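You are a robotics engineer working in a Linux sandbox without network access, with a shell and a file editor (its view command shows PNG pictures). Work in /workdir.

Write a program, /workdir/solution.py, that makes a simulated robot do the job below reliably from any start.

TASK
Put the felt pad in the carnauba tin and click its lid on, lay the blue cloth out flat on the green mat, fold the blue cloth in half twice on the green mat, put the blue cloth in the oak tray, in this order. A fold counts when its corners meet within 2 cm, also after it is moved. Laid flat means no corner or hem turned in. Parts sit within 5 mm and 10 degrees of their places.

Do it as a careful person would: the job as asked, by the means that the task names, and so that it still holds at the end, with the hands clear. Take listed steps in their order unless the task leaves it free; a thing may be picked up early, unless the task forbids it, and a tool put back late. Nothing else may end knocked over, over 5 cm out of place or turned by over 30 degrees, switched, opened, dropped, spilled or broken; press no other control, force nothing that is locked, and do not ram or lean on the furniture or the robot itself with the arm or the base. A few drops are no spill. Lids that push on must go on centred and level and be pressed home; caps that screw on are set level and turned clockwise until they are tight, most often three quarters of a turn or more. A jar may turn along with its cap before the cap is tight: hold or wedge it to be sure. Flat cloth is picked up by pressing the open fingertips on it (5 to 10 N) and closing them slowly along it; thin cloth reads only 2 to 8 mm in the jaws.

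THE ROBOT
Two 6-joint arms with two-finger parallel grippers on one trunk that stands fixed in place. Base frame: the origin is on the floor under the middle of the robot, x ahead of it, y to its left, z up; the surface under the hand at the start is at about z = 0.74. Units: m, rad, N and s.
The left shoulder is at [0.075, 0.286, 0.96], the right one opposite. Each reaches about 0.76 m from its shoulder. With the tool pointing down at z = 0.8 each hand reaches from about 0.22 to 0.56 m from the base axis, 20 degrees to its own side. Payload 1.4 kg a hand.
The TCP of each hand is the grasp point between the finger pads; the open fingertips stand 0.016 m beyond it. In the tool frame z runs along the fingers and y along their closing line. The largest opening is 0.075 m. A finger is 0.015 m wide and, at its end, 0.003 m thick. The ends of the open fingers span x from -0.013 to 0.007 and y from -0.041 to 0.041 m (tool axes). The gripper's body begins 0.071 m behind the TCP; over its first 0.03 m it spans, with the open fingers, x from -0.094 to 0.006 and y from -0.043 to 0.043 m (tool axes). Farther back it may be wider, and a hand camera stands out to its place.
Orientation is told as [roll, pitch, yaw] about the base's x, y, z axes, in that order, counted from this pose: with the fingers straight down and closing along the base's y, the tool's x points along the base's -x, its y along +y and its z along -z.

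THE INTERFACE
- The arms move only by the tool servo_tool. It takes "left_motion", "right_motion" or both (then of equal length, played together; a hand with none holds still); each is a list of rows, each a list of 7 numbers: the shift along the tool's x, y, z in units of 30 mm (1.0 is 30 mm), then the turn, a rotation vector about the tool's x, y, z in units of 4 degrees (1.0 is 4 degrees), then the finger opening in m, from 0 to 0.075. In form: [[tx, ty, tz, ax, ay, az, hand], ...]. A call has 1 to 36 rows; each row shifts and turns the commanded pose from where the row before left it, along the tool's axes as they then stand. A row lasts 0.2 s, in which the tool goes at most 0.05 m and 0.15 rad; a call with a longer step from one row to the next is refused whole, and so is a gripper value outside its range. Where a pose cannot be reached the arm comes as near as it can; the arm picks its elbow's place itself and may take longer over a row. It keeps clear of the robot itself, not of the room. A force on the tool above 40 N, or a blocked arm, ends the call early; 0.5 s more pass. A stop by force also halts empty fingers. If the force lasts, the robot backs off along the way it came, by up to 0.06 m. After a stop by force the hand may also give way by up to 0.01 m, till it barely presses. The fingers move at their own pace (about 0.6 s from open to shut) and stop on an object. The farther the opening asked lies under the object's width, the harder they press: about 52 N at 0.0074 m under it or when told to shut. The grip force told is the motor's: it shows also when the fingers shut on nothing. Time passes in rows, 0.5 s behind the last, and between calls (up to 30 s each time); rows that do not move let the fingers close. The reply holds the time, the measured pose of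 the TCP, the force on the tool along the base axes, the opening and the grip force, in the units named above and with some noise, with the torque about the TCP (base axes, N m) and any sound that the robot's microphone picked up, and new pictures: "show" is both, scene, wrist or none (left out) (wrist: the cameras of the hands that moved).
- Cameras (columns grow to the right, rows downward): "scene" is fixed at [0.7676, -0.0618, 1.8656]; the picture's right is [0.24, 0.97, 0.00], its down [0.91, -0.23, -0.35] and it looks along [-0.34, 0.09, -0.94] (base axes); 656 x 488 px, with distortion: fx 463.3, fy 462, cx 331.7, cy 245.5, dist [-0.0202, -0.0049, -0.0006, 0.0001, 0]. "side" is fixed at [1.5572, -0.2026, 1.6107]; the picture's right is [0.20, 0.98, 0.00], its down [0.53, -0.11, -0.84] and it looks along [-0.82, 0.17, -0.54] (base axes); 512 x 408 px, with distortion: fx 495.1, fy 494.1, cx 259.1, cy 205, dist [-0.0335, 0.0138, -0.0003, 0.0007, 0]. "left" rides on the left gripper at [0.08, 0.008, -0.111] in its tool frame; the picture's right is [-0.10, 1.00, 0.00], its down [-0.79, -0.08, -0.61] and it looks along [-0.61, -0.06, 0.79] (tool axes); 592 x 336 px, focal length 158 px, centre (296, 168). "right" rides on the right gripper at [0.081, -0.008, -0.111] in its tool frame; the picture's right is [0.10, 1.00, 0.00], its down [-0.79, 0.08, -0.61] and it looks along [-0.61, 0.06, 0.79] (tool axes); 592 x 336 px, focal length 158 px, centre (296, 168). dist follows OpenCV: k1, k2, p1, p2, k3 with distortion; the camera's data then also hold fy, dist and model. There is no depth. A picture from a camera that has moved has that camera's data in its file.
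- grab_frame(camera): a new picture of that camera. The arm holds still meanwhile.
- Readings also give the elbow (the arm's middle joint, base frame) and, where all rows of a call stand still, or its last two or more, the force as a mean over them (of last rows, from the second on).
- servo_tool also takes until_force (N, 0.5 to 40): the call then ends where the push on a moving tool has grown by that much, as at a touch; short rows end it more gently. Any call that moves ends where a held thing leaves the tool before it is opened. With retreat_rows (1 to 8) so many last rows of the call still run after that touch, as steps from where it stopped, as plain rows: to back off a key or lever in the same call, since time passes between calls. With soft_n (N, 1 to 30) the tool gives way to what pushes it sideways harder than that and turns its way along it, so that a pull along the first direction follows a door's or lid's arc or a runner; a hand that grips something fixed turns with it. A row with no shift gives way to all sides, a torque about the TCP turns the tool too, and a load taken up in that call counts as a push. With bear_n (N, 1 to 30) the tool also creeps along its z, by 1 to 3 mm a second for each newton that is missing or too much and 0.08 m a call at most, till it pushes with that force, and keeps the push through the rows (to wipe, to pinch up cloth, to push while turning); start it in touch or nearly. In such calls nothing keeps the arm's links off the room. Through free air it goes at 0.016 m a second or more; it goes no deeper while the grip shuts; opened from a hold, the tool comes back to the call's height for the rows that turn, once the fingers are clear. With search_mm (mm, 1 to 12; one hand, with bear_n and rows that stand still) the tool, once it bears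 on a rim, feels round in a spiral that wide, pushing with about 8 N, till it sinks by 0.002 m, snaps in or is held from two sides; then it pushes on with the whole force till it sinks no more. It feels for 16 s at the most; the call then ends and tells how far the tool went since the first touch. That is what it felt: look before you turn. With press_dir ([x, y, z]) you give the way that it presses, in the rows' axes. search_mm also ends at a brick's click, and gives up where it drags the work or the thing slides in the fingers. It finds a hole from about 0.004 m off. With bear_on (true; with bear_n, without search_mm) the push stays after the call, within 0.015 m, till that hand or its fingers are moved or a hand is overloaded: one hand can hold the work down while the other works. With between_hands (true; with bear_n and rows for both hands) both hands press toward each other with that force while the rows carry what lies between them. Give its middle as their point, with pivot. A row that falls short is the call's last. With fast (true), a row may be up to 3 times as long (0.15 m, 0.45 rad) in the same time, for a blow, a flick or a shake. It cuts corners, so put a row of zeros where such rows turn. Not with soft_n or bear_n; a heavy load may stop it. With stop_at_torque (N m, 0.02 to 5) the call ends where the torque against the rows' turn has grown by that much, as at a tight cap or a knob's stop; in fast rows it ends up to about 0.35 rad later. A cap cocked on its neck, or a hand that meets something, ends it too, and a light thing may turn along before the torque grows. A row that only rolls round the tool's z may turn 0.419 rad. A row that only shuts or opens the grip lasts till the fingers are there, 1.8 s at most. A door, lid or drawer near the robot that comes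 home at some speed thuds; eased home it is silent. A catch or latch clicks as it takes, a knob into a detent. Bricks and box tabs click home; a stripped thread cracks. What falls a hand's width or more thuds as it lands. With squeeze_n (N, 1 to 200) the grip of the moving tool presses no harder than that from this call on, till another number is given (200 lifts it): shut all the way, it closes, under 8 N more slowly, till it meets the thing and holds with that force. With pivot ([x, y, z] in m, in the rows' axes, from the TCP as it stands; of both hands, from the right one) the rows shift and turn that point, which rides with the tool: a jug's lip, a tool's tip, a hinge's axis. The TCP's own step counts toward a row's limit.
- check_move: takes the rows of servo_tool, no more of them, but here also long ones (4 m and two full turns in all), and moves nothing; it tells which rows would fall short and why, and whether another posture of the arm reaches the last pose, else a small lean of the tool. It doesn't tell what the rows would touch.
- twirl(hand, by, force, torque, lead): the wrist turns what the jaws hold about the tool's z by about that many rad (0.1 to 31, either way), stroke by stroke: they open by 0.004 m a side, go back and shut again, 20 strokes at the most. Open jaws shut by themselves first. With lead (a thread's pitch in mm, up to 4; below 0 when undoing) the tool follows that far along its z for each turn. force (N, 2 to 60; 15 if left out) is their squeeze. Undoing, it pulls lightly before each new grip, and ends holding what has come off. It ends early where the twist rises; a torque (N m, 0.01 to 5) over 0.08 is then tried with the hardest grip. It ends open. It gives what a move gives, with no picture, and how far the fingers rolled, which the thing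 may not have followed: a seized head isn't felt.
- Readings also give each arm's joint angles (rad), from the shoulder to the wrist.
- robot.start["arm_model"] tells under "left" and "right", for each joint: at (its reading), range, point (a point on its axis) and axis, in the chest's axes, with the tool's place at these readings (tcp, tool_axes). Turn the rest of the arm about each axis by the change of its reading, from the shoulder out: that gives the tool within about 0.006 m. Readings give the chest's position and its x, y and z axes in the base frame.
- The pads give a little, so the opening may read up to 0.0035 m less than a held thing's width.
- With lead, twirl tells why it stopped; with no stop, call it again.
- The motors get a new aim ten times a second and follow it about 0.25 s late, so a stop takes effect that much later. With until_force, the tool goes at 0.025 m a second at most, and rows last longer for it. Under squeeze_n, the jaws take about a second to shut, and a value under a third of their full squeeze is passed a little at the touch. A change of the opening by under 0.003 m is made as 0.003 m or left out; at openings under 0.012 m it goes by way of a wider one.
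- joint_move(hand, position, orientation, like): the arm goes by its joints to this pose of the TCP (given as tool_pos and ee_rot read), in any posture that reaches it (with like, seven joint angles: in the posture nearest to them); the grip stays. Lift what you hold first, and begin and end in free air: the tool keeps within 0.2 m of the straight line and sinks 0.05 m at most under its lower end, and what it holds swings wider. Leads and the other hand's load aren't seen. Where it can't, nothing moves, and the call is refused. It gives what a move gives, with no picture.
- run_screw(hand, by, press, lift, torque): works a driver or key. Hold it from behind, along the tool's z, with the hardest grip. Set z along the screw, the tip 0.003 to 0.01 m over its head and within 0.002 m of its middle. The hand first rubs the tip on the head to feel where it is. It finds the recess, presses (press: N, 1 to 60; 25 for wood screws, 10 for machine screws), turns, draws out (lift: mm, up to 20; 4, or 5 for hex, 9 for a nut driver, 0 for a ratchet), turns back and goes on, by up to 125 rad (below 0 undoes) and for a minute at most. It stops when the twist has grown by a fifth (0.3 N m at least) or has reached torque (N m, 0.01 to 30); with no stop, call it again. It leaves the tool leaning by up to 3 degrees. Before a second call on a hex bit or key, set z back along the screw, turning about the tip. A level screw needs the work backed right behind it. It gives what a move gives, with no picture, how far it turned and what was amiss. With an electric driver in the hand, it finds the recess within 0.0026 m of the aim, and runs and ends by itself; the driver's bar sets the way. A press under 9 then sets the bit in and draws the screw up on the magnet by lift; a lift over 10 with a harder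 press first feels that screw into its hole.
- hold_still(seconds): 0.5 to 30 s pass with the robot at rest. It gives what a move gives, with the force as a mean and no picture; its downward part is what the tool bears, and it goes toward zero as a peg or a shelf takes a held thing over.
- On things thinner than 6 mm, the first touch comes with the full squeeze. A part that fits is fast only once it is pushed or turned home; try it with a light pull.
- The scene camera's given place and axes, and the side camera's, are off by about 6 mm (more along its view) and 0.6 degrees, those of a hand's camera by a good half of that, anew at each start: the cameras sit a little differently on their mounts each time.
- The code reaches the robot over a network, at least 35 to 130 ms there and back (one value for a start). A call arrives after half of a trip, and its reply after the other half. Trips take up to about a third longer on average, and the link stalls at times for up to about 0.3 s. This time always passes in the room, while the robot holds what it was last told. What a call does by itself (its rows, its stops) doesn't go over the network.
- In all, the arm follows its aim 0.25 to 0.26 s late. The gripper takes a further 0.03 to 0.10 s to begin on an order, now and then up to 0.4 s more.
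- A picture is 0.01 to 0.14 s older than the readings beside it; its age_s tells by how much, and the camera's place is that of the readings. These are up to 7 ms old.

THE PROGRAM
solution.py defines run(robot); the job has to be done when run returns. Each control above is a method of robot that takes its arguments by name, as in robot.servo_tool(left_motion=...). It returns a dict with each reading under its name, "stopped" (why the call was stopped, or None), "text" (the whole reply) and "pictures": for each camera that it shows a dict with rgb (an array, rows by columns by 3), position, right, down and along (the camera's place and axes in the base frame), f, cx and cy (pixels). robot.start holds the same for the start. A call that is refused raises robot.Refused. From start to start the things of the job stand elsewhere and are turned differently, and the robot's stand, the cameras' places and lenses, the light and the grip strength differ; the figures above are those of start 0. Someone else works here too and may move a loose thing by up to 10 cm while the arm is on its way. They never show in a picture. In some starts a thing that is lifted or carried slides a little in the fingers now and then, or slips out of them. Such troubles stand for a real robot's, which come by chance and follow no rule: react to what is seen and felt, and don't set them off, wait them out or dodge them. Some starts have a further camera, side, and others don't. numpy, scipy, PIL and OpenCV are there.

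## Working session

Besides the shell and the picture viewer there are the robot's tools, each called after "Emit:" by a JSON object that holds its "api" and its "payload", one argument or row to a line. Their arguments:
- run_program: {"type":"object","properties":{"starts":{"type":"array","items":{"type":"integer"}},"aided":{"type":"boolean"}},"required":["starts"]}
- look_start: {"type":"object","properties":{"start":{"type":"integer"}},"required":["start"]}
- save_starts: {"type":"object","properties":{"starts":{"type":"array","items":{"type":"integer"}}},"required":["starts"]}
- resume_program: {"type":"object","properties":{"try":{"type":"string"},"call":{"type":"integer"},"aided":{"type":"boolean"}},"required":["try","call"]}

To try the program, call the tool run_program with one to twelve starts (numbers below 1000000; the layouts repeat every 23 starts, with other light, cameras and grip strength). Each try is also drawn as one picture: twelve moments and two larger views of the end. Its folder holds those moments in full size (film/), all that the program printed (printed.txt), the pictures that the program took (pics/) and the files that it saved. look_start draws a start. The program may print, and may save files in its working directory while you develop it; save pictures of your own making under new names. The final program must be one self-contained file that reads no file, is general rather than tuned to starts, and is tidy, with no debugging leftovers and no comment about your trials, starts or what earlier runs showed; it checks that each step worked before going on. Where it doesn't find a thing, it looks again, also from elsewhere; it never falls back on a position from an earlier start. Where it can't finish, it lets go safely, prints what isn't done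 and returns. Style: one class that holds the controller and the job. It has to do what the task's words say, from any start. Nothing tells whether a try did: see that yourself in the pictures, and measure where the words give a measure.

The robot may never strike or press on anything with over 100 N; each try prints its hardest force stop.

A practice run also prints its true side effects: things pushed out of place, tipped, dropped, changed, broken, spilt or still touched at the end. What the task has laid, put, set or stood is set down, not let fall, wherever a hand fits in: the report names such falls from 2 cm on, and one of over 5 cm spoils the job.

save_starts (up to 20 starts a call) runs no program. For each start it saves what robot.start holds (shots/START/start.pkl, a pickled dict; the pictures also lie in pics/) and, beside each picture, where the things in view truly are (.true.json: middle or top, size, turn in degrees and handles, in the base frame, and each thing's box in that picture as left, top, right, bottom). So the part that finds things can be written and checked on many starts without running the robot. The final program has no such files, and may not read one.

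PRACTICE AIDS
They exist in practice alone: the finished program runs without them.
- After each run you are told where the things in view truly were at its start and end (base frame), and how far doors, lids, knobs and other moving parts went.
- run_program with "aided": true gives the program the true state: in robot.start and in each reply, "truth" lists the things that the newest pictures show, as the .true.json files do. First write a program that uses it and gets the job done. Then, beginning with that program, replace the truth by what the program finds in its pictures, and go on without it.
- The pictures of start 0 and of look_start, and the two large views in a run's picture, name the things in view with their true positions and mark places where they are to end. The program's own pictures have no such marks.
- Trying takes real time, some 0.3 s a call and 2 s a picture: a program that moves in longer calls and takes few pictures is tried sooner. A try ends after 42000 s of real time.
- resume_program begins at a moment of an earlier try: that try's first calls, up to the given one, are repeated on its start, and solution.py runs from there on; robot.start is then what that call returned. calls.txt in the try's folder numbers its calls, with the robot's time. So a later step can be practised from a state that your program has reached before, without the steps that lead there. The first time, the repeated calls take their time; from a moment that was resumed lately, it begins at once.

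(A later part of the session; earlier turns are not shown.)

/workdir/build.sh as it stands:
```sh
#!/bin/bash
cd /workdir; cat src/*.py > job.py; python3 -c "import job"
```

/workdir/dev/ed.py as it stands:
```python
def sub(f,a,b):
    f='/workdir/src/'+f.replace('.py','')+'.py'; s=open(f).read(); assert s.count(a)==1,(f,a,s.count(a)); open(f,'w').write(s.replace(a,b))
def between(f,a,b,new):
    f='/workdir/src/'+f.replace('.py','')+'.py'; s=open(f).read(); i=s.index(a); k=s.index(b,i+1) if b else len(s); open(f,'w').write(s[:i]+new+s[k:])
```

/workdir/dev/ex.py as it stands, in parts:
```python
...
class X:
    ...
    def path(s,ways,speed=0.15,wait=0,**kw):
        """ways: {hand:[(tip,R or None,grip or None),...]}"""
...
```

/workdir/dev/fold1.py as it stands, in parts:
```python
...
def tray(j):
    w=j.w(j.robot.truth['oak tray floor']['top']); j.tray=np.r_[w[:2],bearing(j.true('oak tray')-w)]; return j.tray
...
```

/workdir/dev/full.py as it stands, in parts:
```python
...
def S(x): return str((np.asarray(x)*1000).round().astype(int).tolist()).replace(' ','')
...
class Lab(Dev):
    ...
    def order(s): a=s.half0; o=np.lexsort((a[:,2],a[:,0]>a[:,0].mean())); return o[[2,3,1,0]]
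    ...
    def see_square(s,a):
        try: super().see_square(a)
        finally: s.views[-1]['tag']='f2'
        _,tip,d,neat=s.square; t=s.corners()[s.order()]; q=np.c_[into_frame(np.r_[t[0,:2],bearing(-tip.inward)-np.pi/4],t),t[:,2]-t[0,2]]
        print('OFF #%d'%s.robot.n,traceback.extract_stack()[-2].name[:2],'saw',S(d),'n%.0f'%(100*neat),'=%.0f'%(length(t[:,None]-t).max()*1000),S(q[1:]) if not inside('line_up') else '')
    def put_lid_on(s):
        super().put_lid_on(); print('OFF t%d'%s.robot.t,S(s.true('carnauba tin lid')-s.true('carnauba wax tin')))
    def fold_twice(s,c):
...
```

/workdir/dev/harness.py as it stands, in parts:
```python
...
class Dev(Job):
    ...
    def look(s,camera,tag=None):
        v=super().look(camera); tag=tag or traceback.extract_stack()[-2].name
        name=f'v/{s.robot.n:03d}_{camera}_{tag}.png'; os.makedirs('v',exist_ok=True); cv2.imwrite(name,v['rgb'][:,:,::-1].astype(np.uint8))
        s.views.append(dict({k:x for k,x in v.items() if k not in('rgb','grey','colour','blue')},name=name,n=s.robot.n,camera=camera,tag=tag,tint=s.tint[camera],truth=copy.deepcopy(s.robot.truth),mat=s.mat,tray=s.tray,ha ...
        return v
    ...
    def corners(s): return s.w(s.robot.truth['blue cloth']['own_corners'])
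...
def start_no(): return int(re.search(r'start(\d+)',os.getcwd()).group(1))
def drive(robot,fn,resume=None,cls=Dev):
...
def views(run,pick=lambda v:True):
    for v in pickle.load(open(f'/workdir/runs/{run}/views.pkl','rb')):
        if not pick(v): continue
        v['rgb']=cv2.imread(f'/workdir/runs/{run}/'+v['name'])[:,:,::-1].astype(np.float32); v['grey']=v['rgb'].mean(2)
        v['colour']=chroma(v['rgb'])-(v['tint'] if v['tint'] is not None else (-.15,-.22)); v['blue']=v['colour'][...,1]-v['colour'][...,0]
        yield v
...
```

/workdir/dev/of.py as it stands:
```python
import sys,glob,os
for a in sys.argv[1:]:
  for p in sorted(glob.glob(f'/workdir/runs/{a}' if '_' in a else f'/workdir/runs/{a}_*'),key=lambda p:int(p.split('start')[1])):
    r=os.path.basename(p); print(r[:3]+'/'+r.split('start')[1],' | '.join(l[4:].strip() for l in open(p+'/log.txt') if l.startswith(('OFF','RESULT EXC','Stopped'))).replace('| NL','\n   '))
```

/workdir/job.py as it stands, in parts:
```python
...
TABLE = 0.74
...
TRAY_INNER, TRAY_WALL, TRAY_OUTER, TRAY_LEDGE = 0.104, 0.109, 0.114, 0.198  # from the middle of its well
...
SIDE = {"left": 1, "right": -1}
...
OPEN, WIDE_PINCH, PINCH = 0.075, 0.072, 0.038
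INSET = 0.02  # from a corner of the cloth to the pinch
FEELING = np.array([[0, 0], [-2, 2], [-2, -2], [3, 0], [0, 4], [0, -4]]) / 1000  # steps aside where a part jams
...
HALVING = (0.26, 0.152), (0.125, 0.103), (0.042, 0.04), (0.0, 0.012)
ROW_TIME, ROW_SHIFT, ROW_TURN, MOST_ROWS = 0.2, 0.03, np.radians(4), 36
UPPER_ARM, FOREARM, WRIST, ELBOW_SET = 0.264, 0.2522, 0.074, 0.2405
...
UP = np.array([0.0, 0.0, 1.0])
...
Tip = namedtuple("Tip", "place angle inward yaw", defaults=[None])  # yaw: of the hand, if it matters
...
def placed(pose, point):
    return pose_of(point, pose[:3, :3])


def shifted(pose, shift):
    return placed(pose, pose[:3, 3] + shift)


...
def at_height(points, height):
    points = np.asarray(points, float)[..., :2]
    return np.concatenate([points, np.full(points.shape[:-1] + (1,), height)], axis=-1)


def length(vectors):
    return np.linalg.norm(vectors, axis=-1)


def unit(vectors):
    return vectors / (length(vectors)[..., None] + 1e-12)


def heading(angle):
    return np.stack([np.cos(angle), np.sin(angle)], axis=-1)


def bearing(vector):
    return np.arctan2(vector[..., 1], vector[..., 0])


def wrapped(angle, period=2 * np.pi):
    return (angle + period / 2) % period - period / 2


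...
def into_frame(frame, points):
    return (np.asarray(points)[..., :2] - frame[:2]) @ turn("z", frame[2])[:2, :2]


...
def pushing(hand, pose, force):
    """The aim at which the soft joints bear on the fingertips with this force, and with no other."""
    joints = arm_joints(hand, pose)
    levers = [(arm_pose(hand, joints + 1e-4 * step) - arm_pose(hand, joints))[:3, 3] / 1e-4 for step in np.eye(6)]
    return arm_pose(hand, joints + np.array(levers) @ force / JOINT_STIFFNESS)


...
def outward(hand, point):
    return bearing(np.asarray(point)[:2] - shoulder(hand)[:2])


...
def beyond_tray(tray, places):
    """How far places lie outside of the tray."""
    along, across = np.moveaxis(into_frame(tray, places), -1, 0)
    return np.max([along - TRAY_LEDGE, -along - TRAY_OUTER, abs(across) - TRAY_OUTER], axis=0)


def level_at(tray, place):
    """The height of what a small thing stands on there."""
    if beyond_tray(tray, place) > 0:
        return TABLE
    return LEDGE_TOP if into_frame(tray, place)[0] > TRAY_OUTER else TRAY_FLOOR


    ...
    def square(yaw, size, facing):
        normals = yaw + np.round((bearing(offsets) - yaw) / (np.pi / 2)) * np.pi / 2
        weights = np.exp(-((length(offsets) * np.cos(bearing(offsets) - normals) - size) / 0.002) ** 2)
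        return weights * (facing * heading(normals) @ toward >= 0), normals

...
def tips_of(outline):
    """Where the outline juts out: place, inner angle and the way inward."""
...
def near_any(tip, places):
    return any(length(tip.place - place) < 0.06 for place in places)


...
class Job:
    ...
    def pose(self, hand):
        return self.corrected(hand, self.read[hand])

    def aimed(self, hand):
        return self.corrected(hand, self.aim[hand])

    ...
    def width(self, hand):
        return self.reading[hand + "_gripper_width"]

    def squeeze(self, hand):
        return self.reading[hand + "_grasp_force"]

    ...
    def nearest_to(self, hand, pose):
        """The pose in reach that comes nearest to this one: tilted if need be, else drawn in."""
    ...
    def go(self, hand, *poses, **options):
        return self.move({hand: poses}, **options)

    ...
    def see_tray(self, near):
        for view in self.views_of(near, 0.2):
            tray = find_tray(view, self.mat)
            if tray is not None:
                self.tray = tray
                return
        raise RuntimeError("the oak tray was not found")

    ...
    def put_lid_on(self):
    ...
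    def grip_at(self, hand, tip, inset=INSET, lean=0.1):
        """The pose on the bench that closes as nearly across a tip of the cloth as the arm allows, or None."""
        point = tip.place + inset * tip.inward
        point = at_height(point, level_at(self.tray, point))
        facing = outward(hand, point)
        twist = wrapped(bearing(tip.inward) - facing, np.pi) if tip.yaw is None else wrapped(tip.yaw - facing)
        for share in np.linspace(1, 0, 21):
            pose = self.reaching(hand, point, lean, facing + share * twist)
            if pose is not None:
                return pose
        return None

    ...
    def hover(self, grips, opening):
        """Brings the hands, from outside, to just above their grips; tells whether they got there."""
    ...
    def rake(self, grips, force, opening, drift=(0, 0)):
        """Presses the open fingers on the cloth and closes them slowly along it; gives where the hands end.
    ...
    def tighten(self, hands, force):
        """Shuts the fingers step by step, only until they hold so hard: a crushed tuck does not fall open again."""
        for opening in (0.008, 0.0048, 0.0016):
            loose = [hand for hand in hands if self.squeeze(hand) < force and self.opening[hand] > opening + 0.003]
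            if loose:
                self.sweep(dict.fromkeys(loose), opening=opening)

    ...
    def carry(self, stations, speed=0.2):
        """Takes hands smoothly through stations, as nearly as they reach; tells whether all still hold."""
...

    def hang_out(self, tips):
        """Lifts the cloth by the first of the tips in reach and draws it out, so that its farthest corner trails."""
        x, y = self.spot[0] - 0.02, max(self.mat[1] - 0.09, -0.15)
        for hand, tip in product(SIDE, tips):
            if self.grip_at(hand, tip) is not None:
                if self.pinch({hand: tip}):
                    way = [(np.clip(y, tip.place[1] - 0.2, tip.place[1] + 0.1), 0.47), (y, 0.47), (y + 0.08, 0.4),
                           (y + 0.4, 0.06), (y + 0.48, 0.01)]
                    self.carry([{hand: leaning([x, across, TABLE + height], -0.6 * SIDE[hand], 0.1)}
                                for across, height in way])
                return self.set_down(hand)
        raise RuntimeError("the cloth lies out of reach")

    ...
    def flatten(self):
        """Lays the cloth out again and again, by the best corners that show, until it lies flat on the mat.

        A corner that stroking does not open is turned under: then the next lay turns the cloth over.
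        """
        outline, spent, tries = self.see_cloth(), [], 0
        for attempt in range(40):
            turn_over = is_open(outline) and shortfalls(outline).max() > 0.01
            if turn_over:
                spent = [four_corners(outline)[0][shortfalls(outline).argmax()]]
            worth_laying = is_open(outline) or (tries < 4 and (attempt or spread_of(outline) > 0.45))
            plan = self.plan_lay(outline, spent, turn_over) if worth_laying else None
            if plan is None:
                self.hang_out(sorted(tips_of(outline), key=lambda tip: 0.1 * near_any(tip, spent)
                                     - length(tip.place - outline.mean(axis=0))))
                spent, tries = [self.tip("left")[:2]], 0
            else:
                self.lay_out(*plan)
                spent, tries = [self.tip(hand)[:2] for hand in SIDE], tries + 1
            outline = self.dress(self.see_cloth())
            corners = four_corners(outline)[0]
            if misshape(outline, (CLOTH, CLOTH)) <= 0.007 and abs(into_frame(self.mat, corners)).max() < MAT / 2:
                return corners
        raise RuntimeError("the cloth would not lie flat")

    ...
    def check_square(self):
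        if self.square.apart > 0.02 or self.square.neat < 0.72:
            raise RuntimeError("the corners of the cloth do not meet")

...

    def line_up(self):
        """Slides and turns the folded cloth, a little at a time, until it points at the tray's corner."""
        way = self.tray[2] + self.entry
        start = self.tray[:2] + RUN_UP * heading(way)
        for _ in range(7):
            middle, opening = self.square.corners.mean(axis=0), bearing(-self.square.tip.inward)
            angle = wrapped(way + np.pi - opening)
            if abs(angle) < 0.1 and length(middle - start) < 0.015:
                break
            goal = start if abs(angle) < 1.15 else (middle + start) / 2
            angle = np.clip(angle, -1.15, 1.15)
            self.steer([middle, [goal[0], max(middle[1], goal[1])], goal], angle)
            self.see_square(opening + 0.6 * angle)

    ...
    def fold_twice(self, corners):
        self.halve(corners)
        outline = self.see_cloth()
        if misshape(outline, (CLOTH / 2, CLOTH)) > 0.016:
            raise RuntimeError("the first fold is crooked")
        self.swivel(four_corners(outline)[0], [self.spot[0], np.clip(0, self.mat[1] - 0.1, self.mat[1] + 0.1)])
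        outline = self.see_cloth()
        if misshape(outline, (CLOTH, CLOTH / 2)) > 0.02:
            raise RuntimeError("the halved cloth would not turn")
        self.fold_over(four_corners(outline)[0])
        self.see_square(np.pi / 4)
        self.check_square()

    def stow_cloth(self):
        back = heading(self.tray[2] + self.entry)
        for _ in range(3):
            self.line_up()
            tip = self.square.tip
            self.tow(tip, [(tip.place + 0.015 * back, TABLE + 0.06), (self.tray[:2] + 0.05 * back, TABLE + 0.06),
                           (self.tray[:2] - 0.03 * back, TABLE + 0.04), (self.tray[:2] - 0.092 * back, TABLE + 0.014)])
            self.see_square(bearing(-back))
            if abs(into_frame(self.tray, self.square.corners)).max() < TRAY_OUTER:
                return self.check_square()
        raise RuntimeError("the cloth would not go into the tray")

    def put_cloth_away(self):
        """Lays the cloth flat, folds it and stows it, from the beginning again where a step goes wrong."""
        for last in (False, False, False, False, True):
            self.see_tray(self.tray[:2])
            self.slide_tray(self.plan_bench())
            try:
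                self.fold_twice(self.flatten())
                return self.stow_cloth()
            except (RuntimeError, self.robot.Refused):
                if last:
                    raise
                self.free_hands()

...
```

```bash
cd /workdir && python dev/of.py 165; cat dev/zz.py; python dev/zz.py 165_start5; grep -n "fold_over\|rake\|tighten\|nip\|carry\|sweep" runs/165_start5/log.txt | head -24
```

```text
165/5 nip [[3,16,6],[1,3,-8]] | laid [[49,12],[50,13]] w3.9/19 w3.6/19 | #172 ex saw 10 n89 =20 [[1,1,4],[8,2,13],[3,-3,20]] | STOW #172 | #178 li saw 14 n89 =20 | #184 li saw 9 n90 =20 | #202 st saw 19 n63 =110 [[3,-1,2],[7,4,11],[-96,-34,4]] | DONE t385
import sys; sys.path.insert(0,'/workdir/dev')
from full import *
T=[]
for v in views(sys.argv[1],lambda v:v.get('label') or v['tag']=='f2'):
    c=to_world(v['mat'],v['truth'],v['truth']['blue cloth']['own_corners']); P=project(v,c)
    if v['camera']=='scene': u,w=P.mean(0).round().astype(int); r=40
    else: u,w=project(v,v['hands'][v['camera']][:3,3]).round().astype(int); r=50
    k=190/r; im=cv2.resize(np.clip(v['rgb'][w-r:w+r,u-r:u+r,::-1]*(1.4 if r==50 else 1),0,255).astype(np.uint8),None,fx=k,fy=k,interpolation=cv2.INTER_CUBIC)
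    for p in P: cv2.circle(im,tuple(int(x) for x in (p-[u-r,w-r]+.5)*k),2,(0,0,255),-1)
    cv2.putText(im,v.get('label','f2'),(3,14),0,.5,(0,0,255),1); T.append(im)
T+=[T[0]*0]*(-len(T)%5); cv2.imwrite('view/m.png',np.vstack([np.hstack(T[i:i+5]) for i in range(0,len(T),5)]))
2:#135 t266+1.0 sweep l[0.338 0.034 0.761] F[-1  0  1] w50.1 g0 r[ 0.326 -0.092  0.762] F[-2 -1  1] w50.1 g0 
4:#139 t268+1.0 sweep l[0.337 0.033 0.757] F[1 0 0] w50.1 g0 r[ 0.328 -0.092  0.757] F[ 0  0 -1] w50.1 g0 
7:#142 t271+1.4 sweep l[0.339 0.033 0.747] F[-1  0  9] w49.8 g0 r[ 0.331 -0.091  0.745] F[-2  0 11] w49.8 g0 
8:#143 t274+2.5 sweep l[0.355 0.031 0.747] F[-2  1 11] w7.0 g0 r[ 0.343 -0.092  0.745] F[-2  1  8] w7.0 g2 
9:#144 t275+1.3 sweep l[0.355 0.031 0.747] F[-1  0 10] w5.0 g0 r[ 0.343 -0.092  0.745] F[-1  0  8] w5.0 g0 
10:#145 t276+1.5 sweep l[0.355 0.03  0.747] F[-1  1 11] w3.6 g20 r[ 0.344 -0.092  0.745] F[-1  0  8] w3.6 g20 
11:#146 t277+0.8 sweep l[0.356 0.029 0.749] F[0 0 3] w3.6 g20 r[ 0.346 -0.09   0.745] F[-1  0  2] w3.6 g20 
12:#147 t278+1.0 sweep l[0.355 0.03  0.758] F[1 1 0] w3.6 g20 r[ 0.349 -0.091  0.76 ] F[0 0 0] w3.6 g20 
13:OFF nip [[3,16,6],[1,3,-8]]
14:#149 t282+3.5 sweep l[0.493 0.017 0.814] F[0 0 0] w3.6 g19 r[ 0.483 -0.104  0.815] F[-3 -1 -1] w3.6 g20 
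15:#152 t285+3.2 sweep l[0.59  0.004 0.762] F[-4  2  1] w3.6 g20 r[ 0.584 -0.116  0.762] F[-4 -2  0] w3.6 g20 
19:#156 t289+1.9 sweep l[0.594 0.008 0.759] F[0 0 0] w55.7 g0 r[ 0.589 -0.12   0.757] F[-2  0  0] w55.7 g0 
20:#157 t290+1.1 sweep l[0.591 0.008 0.795] F[ 3 -2 -1] w55.7 g0 r[ 0.588 -0.121  0.8  ] F[4 1 0] w55.7 g0 
21:#158 t291+0.8 sweep l[0.594 0.036 0.798] F[2 0 0] w55.7 g0 r[ 0.583 -0.148  0.799] F[4 0 0] w55.7 g0 
50:#186 t358+0.8 sweep r[ 0.432 -0.28   0.763] F[0 0 1] w75.0 g0 
53:#189 t362+1.4 sweep r[ 0.43  -0.279  0.741] F[0 0 2] w75.0 g0 
54:#190 t365+2.9 sweep r[ 0.432 -0.279  0.741] F[0 1 1] w12.0 g1 
56:#192 t367+1.3 sweep r[ 0.431 -0.279  0.741] F[0 0 0] w8.4 g0 
57:#193 t368+1.0 sweep r[ 0.431 -0.279  0.742] F[0 0 0] w4.8 g0 
58:#194 t369+1.0 sweep r[ 0.431 -0.279  0.741] F[-2  0  1] w1.7 g47 
59:#195 t376+6.6 sweep r[ 0.554 -0.56   0.758] F[-3  2  0] w1.7 g47 
```

View /workdir/view/m.png

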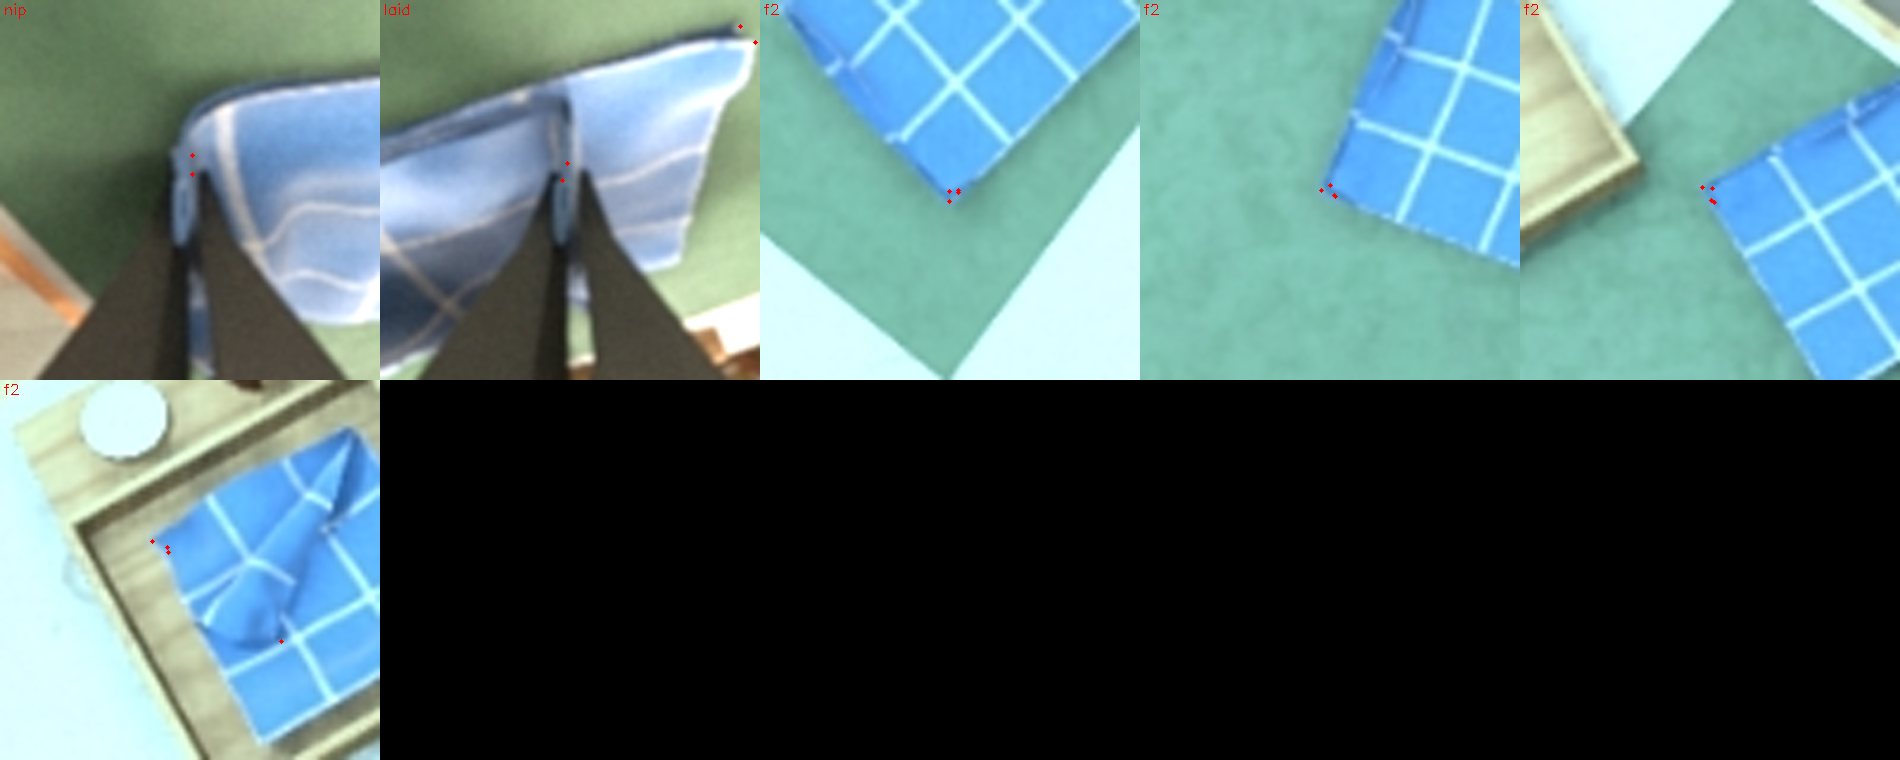

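```bash
cd /workdir && for r in runs/157_start{1,3,5,6,7,20}; do echo $r; awk '/OFF STOW/{f=1} f' $r/log.txt | grep -E "tighten|carry|sweep|OFF|shut" | grep -oE "w[0-9.]+ g[0-9]+|OFF #.*" | tr '\n' '|'; echo; done; python dev/of.py 157 | grep -E "^ " | cut -c1-420
```

```text
runs/157_start1
OFF #183 li saw 15 =52 |OFF #189 li saw 17 =53 |w74.9 g0|w14.4 g0|w8.0 g0|w5.1 g1|w3.5 g14|w3.5 g14|OFF #206 st saw 13 =25 [[7,6,0],[21,14,0],[4,14,6]]|
runs/157_start3
OFF #220 li saw 16 =60 |OFF #226 li saw 14 =61 |w74.6 g0|w14.4 g0|w8.4 g0|w4.1 g0|w1.9 g54|w1.9 g53|OFF #244 st saw 4 =96 [[-6,17,1],[-51,15,8],[-94,8,13]]|
runs/157_start5
OFF #170 li saw 12 =59 |OFF #176 li saw 14 =61 |w75.0 g0|w13.7 g0|w8.4 g0|w5.0 g0|w3.4 g16|w3.4 g15|OFF #193 st saw 6 =71 [[4,1,4],[-30,7,8],[-66,14,9]]|
runs/157_start6
OFF #189 li saw 4 =18 |OFF #195 li saw 5 =18 |OFF #201 li saw 4 =17 |OFF #207 li saw 5 =17 |OFF #213 li saw 6 =17 |w75.0 g0|w15.0 g0|w7.7 g0|w7.7 g0|w4.1 g2|w3.2 g9|w3.2 g10|OFF #234 st saw 6 =15 [[1,-1,1],[10,6,3],[12,6,5]]|
runs/157_start7
OFF #212 li saw 19 =66 |OFF #218 li saw 19 =65 |OFF #224 li saw 18 =67 |w74.9 g0|w14.0 g0|w7.4 g9|w7.0 g4|OFF #240 st saw 13 =67 [[2,18,0],[27,13,29],[-39,18,21]]|
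runs/157_start20
OFF #184 li saw 28 =55 |OFF #190 li saw 25 =56 |w75.0 g0|w12.9 g1|w7.0 g2|w5.6 g1|w4.2 g18|w4.2 g18|OFF #208 st saw 6 =48 [[-9,7,7],[-32,8,14],[-46,9,8]]|
    #118 t226 z[8,4,3,1] | f1 #140 [[0,1,7],[13,2,6]] m5 | sw #147  m3 | nip [[2,21,-5],[3,20,-6]] | laid [[73,3],[70,16]] w4.5/23 w4.5/28 | swept [[20,-4],[18,9]] | #177 fo saw 11 =52 [[-3,13,5],[-34,13,15],[-48,8,18]] | STOW #177 | #183 li saw 15 =52 | #189 li saw 17 =53 | #206 st saw 13 =25 [[7,6,0],[21,14,0],[4,14,6]] | DONE t408
    #155 t284 z[9,6,2,1] | f1 #177 [[1,-1,3],[1,1,10]] m4 | sw #184  m3 | nip [[2,21,1],[2,18,-5]] | laid [[72,13],[64,20]] w4.3/24 w4.3/24 | swept [[43,-11],[37,-2]] | #214 fo saw 20 =61 [[-9,6,9],[-49,-1,14],[-61,-4,7]] | STOW #214 | #220 li saw 16 =60 | #226 li saw 14 =61 | #244 st saw 4 =96 [[-6,17,1],[-51,15,8],[-94,8,13]] | DONE t478
    #104 t192 z[5,10,1,1] | f1 #125 [[0,0,2],[1,-1,6]] m4 | sw #132  m4 | nip [[1,20,-1],[3,25,-7]] | laid [[70,9],[71,10]] w4.5/30 w4.5/57 | swept [[19,15],[20,15]] | #164 fo saw 9 =56 [[0,1,6],[-37,7,21],[-52,6,21]] | STOW #164 | #170 li saw 12 =59 | #176 li saw 14 =61 | #193 st saw 6 =71 [[4,1,4],[-30,7,8],[-66,14,9]] | DONE t397
    #128 t240 z[1,1,5,3] | f1 #146 [[2,-4,6],[0,-4,2]] m5 | sw #153  m5 | nip [[2,19,7],[-2,11,-10]] | laid [[55,9],[52,12]] w4.3/17 w4.6/22 | swept [[15,3],[13,7]] | #183 fo saw 4 =18 [[-3,4,1],[7,5,8],[0,0,18]] | STOW #183 | #189 li saw 4 =18 | #195 li saw 5 =18 | #201 li saw 4 =17 | #207 li saw 5 =17 | #213 li saw 6 =17 | #234 st saw 6 =15 [[1,-1,1],[10,6,3],[12,6,5]] | DONE t475
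    #150 t299 z[5,6,3,1] | f1 #170 [[1,2,6],[3,4,9]] m4 | sw #177  m4 | nip [[1,20,-2],[1,19,-4]] | laid [[75,5],[67,13]] w4.7/35 w3.9/23 | swept [[7,13],[-2,19]] | #206 fo saw 21 =63 [[-7,9,4],[-32,8,14],[-61,6,12]] | STOW #206 | #212 li saw 19 =66 | #218 li saw 19 =65 | #224 li saw 18 =67 | #240 st saw 13 =67 [[2,18,0],[27,13,29],[-39,18,21]] | DONE t499
    #106 t190 z[6,7,2,1] | f1 #130 [[-3,0,3],[1,4,10]] m4 | sw #137  m4 | nip [[2,13,7],[2,21,3]] | laid [[71,6],[58,15]] w4.2/17 w9.5/14 | swept [[36,7],[24,16]] | #178 fo saw 28 =56 [[-12,10,7],[-40,11,15],[-53,12,12]] | STOW #178 | #184 li saw 28 =55 | #190 li saw 25 =56 | #208 st saw 6 =48 [[-9,7,7],[-32,8,14],[-46,9,8]] | DONE t400
```

```bash
cd /workdir && sed -n '1,3p;$p' runs/165_start5/calls.txt | cut -c1-150; grep -n "^18[3-5]\b\|^ *18[3-5][: ]" runs/165_start5/calls.txt | cut -c1-150
cat > dev/ga.py <<'E'
from full import *
class G(Once):
    P=(0.032,0.05,6)
    def gather(self, tip, toward):
        inset,op,force=self.P
        place = tip.place + inset * tip.inward
        facing = outward("right", (place + toward) / 2)
        grip = self.grip_at("right", tip._replace(yaw=facing + wrapped(bearing(tip.inward) - facing, np.pi)), inset, 0.0)
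        self.hover({"right": grip}, op); self.mk('hover',tip)
        self.rake({"right": grip}, force, 0.014)
        self.go("right", shifted(grip, 0.001 * UP))
        self.tighten(["right"], 3); self.mk('shut',tip)
        return grip
    def mk(s,tag,tip):
        s.look('right','ar'); s.views[-1]['label']=tag; t=s.corners()[s.order()]; p=s.tip('right')
        print('OFF',tag,S(np.c_[into_frame(np.r_[p[:2],bearing(-tip.inward)],t),t[:,2]-TABLE]),'w%.1f/%.0f'%(s.width('right')*1000,s.squeeze('right')))
    def pat(self,grip,tip):
        self.go("right", None, opening=self.P[1]); self.mk('open',tip)
        place = self.tip("right")[:2] - (self.P[0]-0.01) * tip.inward
        pat = self.nearest_to("right", placed(grip, at_height(place, level_at(self.tray, place) + 0.008)))
        inside = shifted(pat, at_height(0.06 * tip.inward, 0.004))
        self.go("right", shifted(self.aimed('right'), 0.045 * UP)); self.mk('up',tip)
        self.go("right", shifted(inside, 0.035 * UP), opening=0.008, rows=3)
        self.go("right", inside, pat, pushing("right", pat, -3 * UP), speed=0.06, rows=2)
        self.go("right", shifted(pat, 0.04 * UP))
    def trial(s):
        back = heading(s.tray[2] + s.entry); d=s.P[0]
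        tip=s.square.tip; s.pat(s.gather(tip,s.tray[:2]),tip); s.see_square(bearing(-back))
        tip=s.square.tip; grip=s.gather(tip,s.tray[:2])
        way=[(tip.place + d * back, TABLE + 0.06), (s.tray[:2] + 0.05 * back, TABLE + 0.06),
                           (s.tray[:2] - (0.045-d) * back, TABLE + 0.04), (s.tray[:2] - (0.107-d) * back, TABLE + 0.014)]
        s.carry([{"right": placed(grip, at_height(*step))} for step in way], 0.08); s.mk('towed',tip)
        s.pat(grip,tip); s.see_square(bearing(-back))
E
cat > solution.py <<'E'
import sys; sys.path.insert(0,'/workdir/dev')
from ga import *
def run(robot): drive(robot,lambda j:j.trial(),resume=('165_start5',184),cls=G)
E
```

```text
1 0.1 s grab_frame
2 0.3 s grab_frame
3 4.5 s servo_tool
202 386.0 s grab_frame
183:183 354.0 s servo_tool
184:184 354.1 s grab_frame
185:185 357.6 s servo_tool
```

Emit:
{"api": "resume_program", "payload": {
  "try": "165_start5",
  "call": 184,
  "aided": true
}}

```text
start 5: the program ran to its end; ended at 418 s after 44 calls; force stops 0; side effects: none; picture: runs/166_start5/film.png
truly, at the start (base frame, m): felt pad middle [0.456, -0.479, 0.757], turned -21.0 degrees; carnauba tin lid middle [0.469, -0.628, 0.765], turned -111.0 degrees; blue cloth middle [0.556, 0.204, 0.76], its own corners [[0.527, 0.264, 0.741], [0.475, 0.183, 0.753], [0.625, 0.195, 0.741], [0.6, 0.32, 0.741]], 22% lying open; green mat top [0.52, -0.13, 0.74], turned -90.0 degrees; oak tray top [0.483, -0.466, 0.748], turned -21.0 degrees; carnauba wax tin middle [0.38, -0.594, 0.769], turned -21.0 degrees; oak tray middle [0.468, -0.505, 0.756], turned -21.0 degrees
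truly, at the end (base frame, m): felt pad middle [0.502, -0.536, 0.757], turned -27.0 degrees; carnauba tin lid middle [0.51, -0.626, 0.765], turned -111.0 degrees; blue cloth middle [0.532, -0.455, 0.753], its own corners [[0.571, -0.551, 0.752], [0.582, -0.545, 0.749], [0.586, -0.556, 0.759], [0.586, -0.557, 0.754]], 25% lying open; green mat top [0.52, -0.13, 0.74], turned -90.0 degrees; oak tray top [0.524, -0.464, 0.748], turned -21.0 degrees; carnauba wax tin middle [0.421, -0.592, 0.769], turned -21.0 degrees; oak tray middle [0.509, -0.503, 0.756], turned -21.0 degrees
 real 220 cpu 1
```

```bash
cd /workdir && python dev/of.py 166 | tr '|' '\n'; sed -i 's/k=190\/r/k=130\/r/' dev/zz.py; python dev/zz.py 166_start5
```

```text
166/5 hover [[23,8,1],[25,8,6],[30,3,15],[22,4,21]] w50.1/0 
 shut [[24,1,1],[23,-6,5],[28,3,19],[21,2,29]] w5.3/6 
 open [[23,15,1],[23,13,2],[29,9,14],[24,15,24]] w49.8/0 
 up [[27,19,1],[27,17,3],[34,14,14],[27,17,23]] w49.8/0 
 #207 tr saw 15 n85 =15 [[0,1,1],[8,4,7],[1,3,15]] 
 hover [[25,7,1],[26,8,2],[34,4,8],[28,8,16]] w50.1/0 
 shut [[23,-5,1],[22,-10,5],[29,2,19],[30,3,20]] w6.2/10 
 towed [[23,7,9],[23,-1,16],[25,3,35],[25,3,39]] w6.2/10 
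 open [[24,19,9],[24,8,15],[31,7,24],[30,13,34]] w50.1/0 
 up [[26,20,9],[26,10,15],[33,9,24],[32,15,34]] w50.1/0 
 #228 tr saw 10 n80 =17 [[8,-9,3],[11,7,5],[10,6,10]]
```

View /workdir/view/m.png

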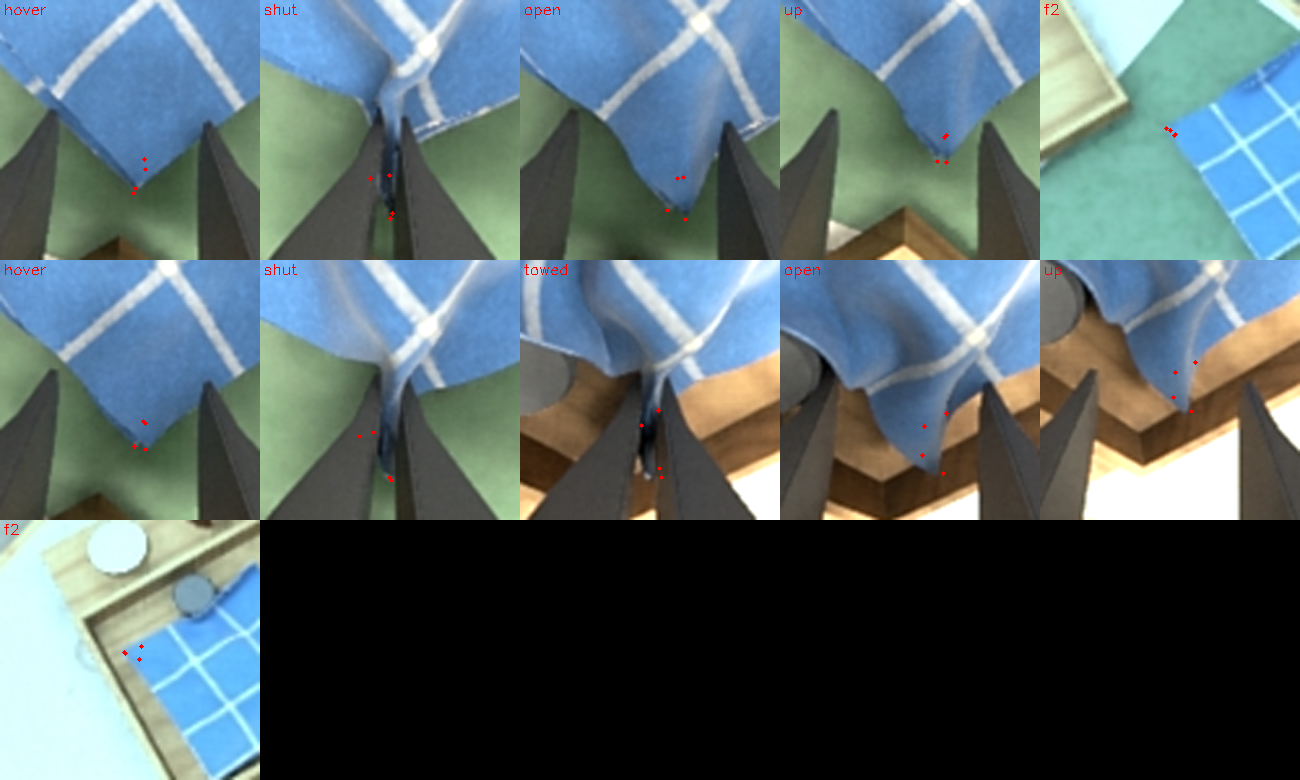

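```bash
cd /workdir && cat dev/ed.py; grep -n "def level_at" -A12 src/*.py
```

```text
def sub(f,a,b):
    f='/workdir/src/'+f.replace('.py','')+'.py'; s=open(f).read(); assert s.count(a)==1,(f,a,s.count(a)); open(f,'w').write(s.replace(a,b))
def between(f,a,b,new):
    f='/workdir/src/'+f.replace('.py','')+'.py'; s=open(f).read(); i=s.index(a); k=s.index(b,i+1) if b else len(s); open(f,'w').write(s[:i]+new+s[k:])
src/40_tray_vision.py:31:def level_at(tray, place):
src/40_tray_vision.py-32-    """The height of what a small thing stands on there."""
src/40_tray_vision.py-33-    if beyond_tray(tray, place) > 0:
src/40_tray_vision.py-34-        return TABLE
src/40_tray_vision.py-35-    return LEDGE_TOP if into_frame(tray, place)[0] > TRAY_OUTER else TRAY_FLOOR
src/40_tray_vision.py-36-
src/40_tray_vision.py-37-
src/40_tray_vision.py-38-def find_tray(view, mat):
src/40_tray_vision.py-39-    """The tray's frame (the middle of its well, heading for its ledge); None unless most of it shows."""
src/40_tray_vision.py-40-    places, offset = grid(mat[:2] - [0, 0.15], 0.6, 0.004), (TRAY_LEDGE - TRAY_OUTER) / 2
src/40_tray_vision.py-41-    colour = from_above(view, "blue", places, LEDGE_TOP)
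src/40_tray_vision.py-42-    wood = (colour < WOOD) & (into_frame(mat, places)[..., 0] > -MAT / 2 - 0.04)
src/40_tray_vision.py-43-    gaps = ndimage.label(~morph(wood, cv2.MORPH_CLOSE, 2))[0]
```

```bash
cd /workdir && sed -n 1,96p src/40_tray_vision.py
```

```text
# ---------------------------------------------------------------- the tray and its things in pictures

def from_above(view, name, places, height):
    """A channel of the picture at places of one height; NaN where they do not show."""
    pixels = project(view, at_height(places, height))
    values = sample(view[name], pixels)
    values[sample(view["blind"], pixels) > 0] = np.nan
    return values


def matched(image, pattern):
    return cv2.filter2D(image.astype(np.float32), -1, pattern.astype(np.float32), borderType=cv2.BORDER_CONSTANT)


def edge_votes(view, places, height, patterns):
    """For each pattern (weights, bearings of its normals) and place, how well edges of the picture run along it."""
    logs = np.log(from_above(view, "rgb", places, height) + 10)
    slope = np.nan_to_num(cv2.Sobel(logs, -1, 0, 1, ksize=5) + 1j * cv2.Sobel(logs, -1, 1, 0, ksize=5))
    edges = (slope ** 2).sum(axis=2) / ((abs(slope) ** 2).sum(axis=2) + 100)
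    return np.array([(matched(edges.real, weights * np.cos(2 * normals))
                      + matched(edges.imag, weights * np.sin(2 * normals))) / weights.sum()
                     for weights, normals in patterns])


def beyond_tray(tray, places):
    """How far places lie outside of the tray."""
    along, across = np.moveaxis(into_frame(tray, places), -1, 0)
    return np.max([along - TRAY_LEDGE, -along - TRAY_OUTER, abs(across) - TRAY_OUTER], axis=0)


def level_at(tray, place):
    """The height of what a small thing stands on there."""
    if beyond_tray(tray, place) > 0:
        return TABLE
    return LEDGE_TOP if into_frame(tray, place)[0] > TRAY_OUTER else TRAY_FLOOR


def find_tray(view, mat):
    """The tray's frame (the middle of its well, heading for its ledge); None unless most of it shows."""
    places, offset = grid(mat[:2] - [0, 0.15], 0.6, 0.004), (TRAY_LEDGE - TRAY_OUTER) / 2
    colour = from_above(view, "blue", places, LEDGE_TOP)
    wood = (colour < WOOD) & (into_frame(mat, places)[..., 0] > -MAT / 2 - 0.04)
    gaps = ndimage.label(~morph(wood, cv2.MORPH_CLOSE, 2))[0]
    wood = morph((gaps == 0) | (np.bincount(gaps.ravel()) < 3000)[gaps], cv2.MORPH_OPEN, 3)
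    votes, yaws, scores = np.where(wood, 0.5, -0.5) * np.isfinite(colour), np.radians(np.arange(0, 180, 6)), []
    for yaw in yaws:
        beyond = beyond_tray(np.r_[-offset * heading(yaw), yaw], grid([0, 0], 0.24, 0.004))
        inside, around = beyond < -0.004, abs(beyond - 0.02) < 0.014
        scores.append(matched(votes, inside / inside.sum() - around / around.sum()))
    if np.max(scores) < 0.6:
        return None
    best, row, column = np.unravel_index(np.argmax(scores), np.shape(scores))
    middle, yaws = places[row, column], yaws[best] + np.radians(np.arange(-7, 8))
    places, offsets, toward = grid(middle, 0.24, 0.002), grid([0, 0], 0.17, 0.002), view["pose"][:2, 3] - middle

    def square(yaw, size, facing):
        normals = yaw + np.round((bearing(offsets) - yaw) / (np.pi / 2)) * np.pi / 2
        weights = np.exp(-((length(offsets) * np.cos(bearing(offsets) - normals) - size) / 0.002) ** 2)
        return weights * (facing * heading(normals) @ toward >= 0), normals

    scores = sum(edge_votes(view, places, height, (square(yaw, size, facing) for yaw in yaws)) / (1 + abs(facing))
                 for height, size, facing in ((TRAY_TOP, TRAY_INNER, 0), (TRAY_TOP, TRAY_OUTER, 0),
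                                              (TRAY_FLOOR, TRAY_INNER, -1), (TABLE, TRAY_OUTER, 1)))
    scores *= abs(length(places - middle) - offset) < 0.03
    best, row, column = np.unravel_index(scores.argmax(), scores.shape)
    well = places[row, column]
    return np.r_[well, yaws[best] - np.pi * ((middle - well) @ heading(yaws[best]) < 0)]


def find_round(view, thing, near, reach, level, *looks):
    """The middle of a round thing that stands near a place and whose top has one of these looks, or None."""
    places, offsets = grid(near, reach + 0.04, 0.001), grid([0, 0], 0.032, 0.001)
    rim = np.exp(-((length(offsets) - thing.radius) / 0.001) ** 2)
    foot = rim * (offsets @ (view["pose"][:2, 3] - near[:2]) > 0)
    scores = (edge_votes(view, places, level + thing.height, [(rim, bearing(offsets))])
              + 0.4 * edge_votes(view, places, level, [(foot, bearing(offsets))]))[0]
    peaks = (scores == ndimage.maximum_filter(scores, 41)) & (scores > 0.42) & (length(places - near[:2]) < reach)
    for row, column in np.argwhere(peaks)[np.argsort(-scores[peaks])]:
        patch = np.s_[row - 2:row + 3, column - 2:column + 3]
        weights = np.maximum(scores[patch] - 0.9 * scores[row, column], 0)
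        middle = np.tensordot(weights, places[patch]) / weights.sum()
        if look_of(view, middle, level + thing.height) in looks:
            return middle
    return None


def look_of(view, middle, height):
    """What a round top shows: wax (or wood), felt or metal; None if it is hidden."""
    rings = middle + np.array([0.004, 0.008, 0.012, 0.036, 0.042])[:, None, None] * heading(np.arange(0, 6.28, 0.2))
    colour, grey = (np.ma.masked_invalid(from_above(view, name, rings, height)) for name in ("blue", "grey"))
    colour, light = np.ma.median(colour[:3]), np.ma.median(grey[:3]) / np.ma.median(grey[3:])
    if grey[:3].count() < 30 or colour > BLUE:
        return None
    return "wax" if colour < -0.38 else "felt" if colour > -0.09 and light < 0.88 else "metal"
```

```bash
cd /workdir/dev && cat > e.py <<'E'
from ed import *
sub('40_tray_vision','''def find_tray(''','''def by_wall(tray, place):
    """Whether fingers at this place would meet the tray's walls or ledge."""
    return beyond_tray(tray, place) < 0.03 and abs(into_frame(tray, place)).max() > TRAY_INNER - 0.03


def find_tray(''')
sub('10_head','''INSET = 0.02  # from a corner of the cloth to the pinch''','''INSET, DEEP_INSET = 0.02, 0.032  # from a corner of the cloth to the pinch: for one layer, for four''')
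sub('70_cloth','''        point = at_height(point, level_at(self.tray, point))
        facing''','''        if by_wall(self.tray, point):
            return None
        point = at_height(point, level_at(self.tray, point))
        facing''')
between('70_cloth','    def hang_out(','            if self.grip_at(hand, tip) is not None:','''    def hang_out(self, outline, spent):
        """Lifts the cloth by its outermost tip in reach and draws it out, so that its farthest corner trails."""
        x, y, middle = self.spot[0] - 0.02, max(self.mat[1] - 0.09, -0.15), outline.mean(axis=0)
        tips = sorted(tips_of(outline), key=lambda tip: 0.1 * near_any(tip, spent) - length(tip.place - middle))
        anywhere = [Tip(place + part * (middle - place), np.pi, unit(middle - place))
                    for part in (0, 0.4, 0.8) for place in outline[::20]]
        for hand, tip in [*product(SIDE, tips), *product(SIDE, anywhere)]:
''')
sub('70_cloth','''                self.hang_out(sorted(tips_of(outline), key=lambda tip: 0.1 * near_any(tip, spent)
                                     - length(tip.place - outline.mean(axis=0))))
''','''                self.hang_out(outline, spent)
''')
between('70_cloth','    def gather(','    def line_up(','''    def gather(self):
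        """Pinches up all layers at the open corner, with the hand turned to suit the way to the tray; gives its pose."""
        tip = self.square.tip
        facing = outward("right", (tip.place + self.tray[:2]) / 2)
        tip = tip._replace(yaw=facing + wrapped(bearing(tip.inward) - facing, np.pi))
        for more in (0.0, 0.005, 0.01):
            grip = self.grip_at("right", tip, DEEP_INSET + more, 0.0)
            if grip is None or not self.hover({"right": grip}, 0.05 + 2 * more):
                break
            self.rake({"right": grip}, 6, 0.014)
            self.go("right", shifted(grip, 0.001 * UP))
            self.tighten(["right"], 3)
            if self.width("right") > 0.0035:
                return grip
            self.go("right", None, opening=0.05)
        raise RuntimeError("the corner of the folded cloth could not be taken")

    def pat_down(self, grip):
        """Lets go of the open corner and strokes the ridge flat that the pinch has left."""
        inward = self.square.tip.inward
        self.go("right", None, opening=0.05)
        place = self.tip("right")[:2] - (DEEP_INSET - 0.01) * inward
        pat = self.nearest_to("right", placed(grip, at_height(place, level_at(self.tray, place) + 0.008)))
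        inside = shifted(pat, at_height(0.06 * inward, 0.004))
        self.go("right", shifted(self.aimed("right"), 0.045 * UP))
        self.go("right", shifted(inside, 0.035 * UP), opening=0.008, rows=3)
        self.go("right", inside, pat, pushing("right", pat, -3 * UP), speed=0.06, rows=2)
        self.go("right", shifted(pat, 0.04 * UP))
        self.see_square(bearing(-inward))

''')
sub('70_cloth','''        self.see_square(np.pi / 4)
        self.check_square()
''','''        self.see_square(np.pi / 4)
        self.see_tray(self.tray[:2])
        self.line_up()
        self.pat_down(self.gather())
        self.check_square()
''')
between('70_cloth','    def stow_cloth(','    def put_cloth_away(','''    def stow_cloth(self):
        """Draws the folded cloth by its open corner over a corner of the tray and down into the well."""
        back = heading(self.tray[2] + self.entry)
        for _ in range(3):
            if beyond_tray(self.tray, self.square.corners).min() > 0:
                self.line_up()
            grip = self.gather()
            to_go = (grip[:2, 3] - self.tray[:2]) @ back
            way = [(to_go - 0.01, 0.06)] + [step for step in STOWING if step[0] < to_go]
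            self.carry([{"right": placed(grip, at_height(self.tray[:2] + far * back, TABLE + height))}
                        for far, height in way], 0.08)
            self.pat_down(grip)
            if abs(into_frame(self.tray, self.square.corners)).max() < TRAY_OUTER:
                return self.check_square()
        raise RuntimeError("the cloth would not go into the tray")

''')
sub('10_head','''ROW_TIME,''','''STOWING = (0.05, 0.06), (-0.013, 0.04), (-0.08, 0.014)  # from the middle of the well, height
ROW_TIME,''')
E
python e.py && cd .. && ./build.sh && python - <<'E'
s=open('/workdir/dev/full.py').read()
s=s.replace("    def put_lid_on(s):\n        super()","    def gather(s):\n        g=super().gather(); print('OFF w%.1f'%(1000*s.width('right'))); return g\n    def put_lid_on(s):\n        super()")
s=s.replace("        print('OFF #%d'%s.robot.n,traceback.extract_stack()[-2].name[:2],","        if inside('line_up'): return print('OFF li')\n        print('OFF #%d'%s.robot.n,")
s=s.replace("'=%.0f'%(length(t[:,None]-t).max()*1000),S(q[1:]) if not inside('line_up') else '')","'=%.0f'%(length(t[:,None]-t).max()*1000),S(q[1:]))")
open('/workdir/dev/full.py','w').write(s)
E
cat > solution.py <<'E'
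import sys; sys.path.insert(0,'/workdir/dev')
from full import *
class X(Once):
    cap=800
    def fold_over(s,c): super().fold_over(c,0.05 if start_no()%2 else 0.06)
def run(robot): drive(robot,lambda j: j.run(),cls=X)
E
python -m pyflakes job.py 2>/dev/null; python -c "import job"
```

```text
(no output)
```

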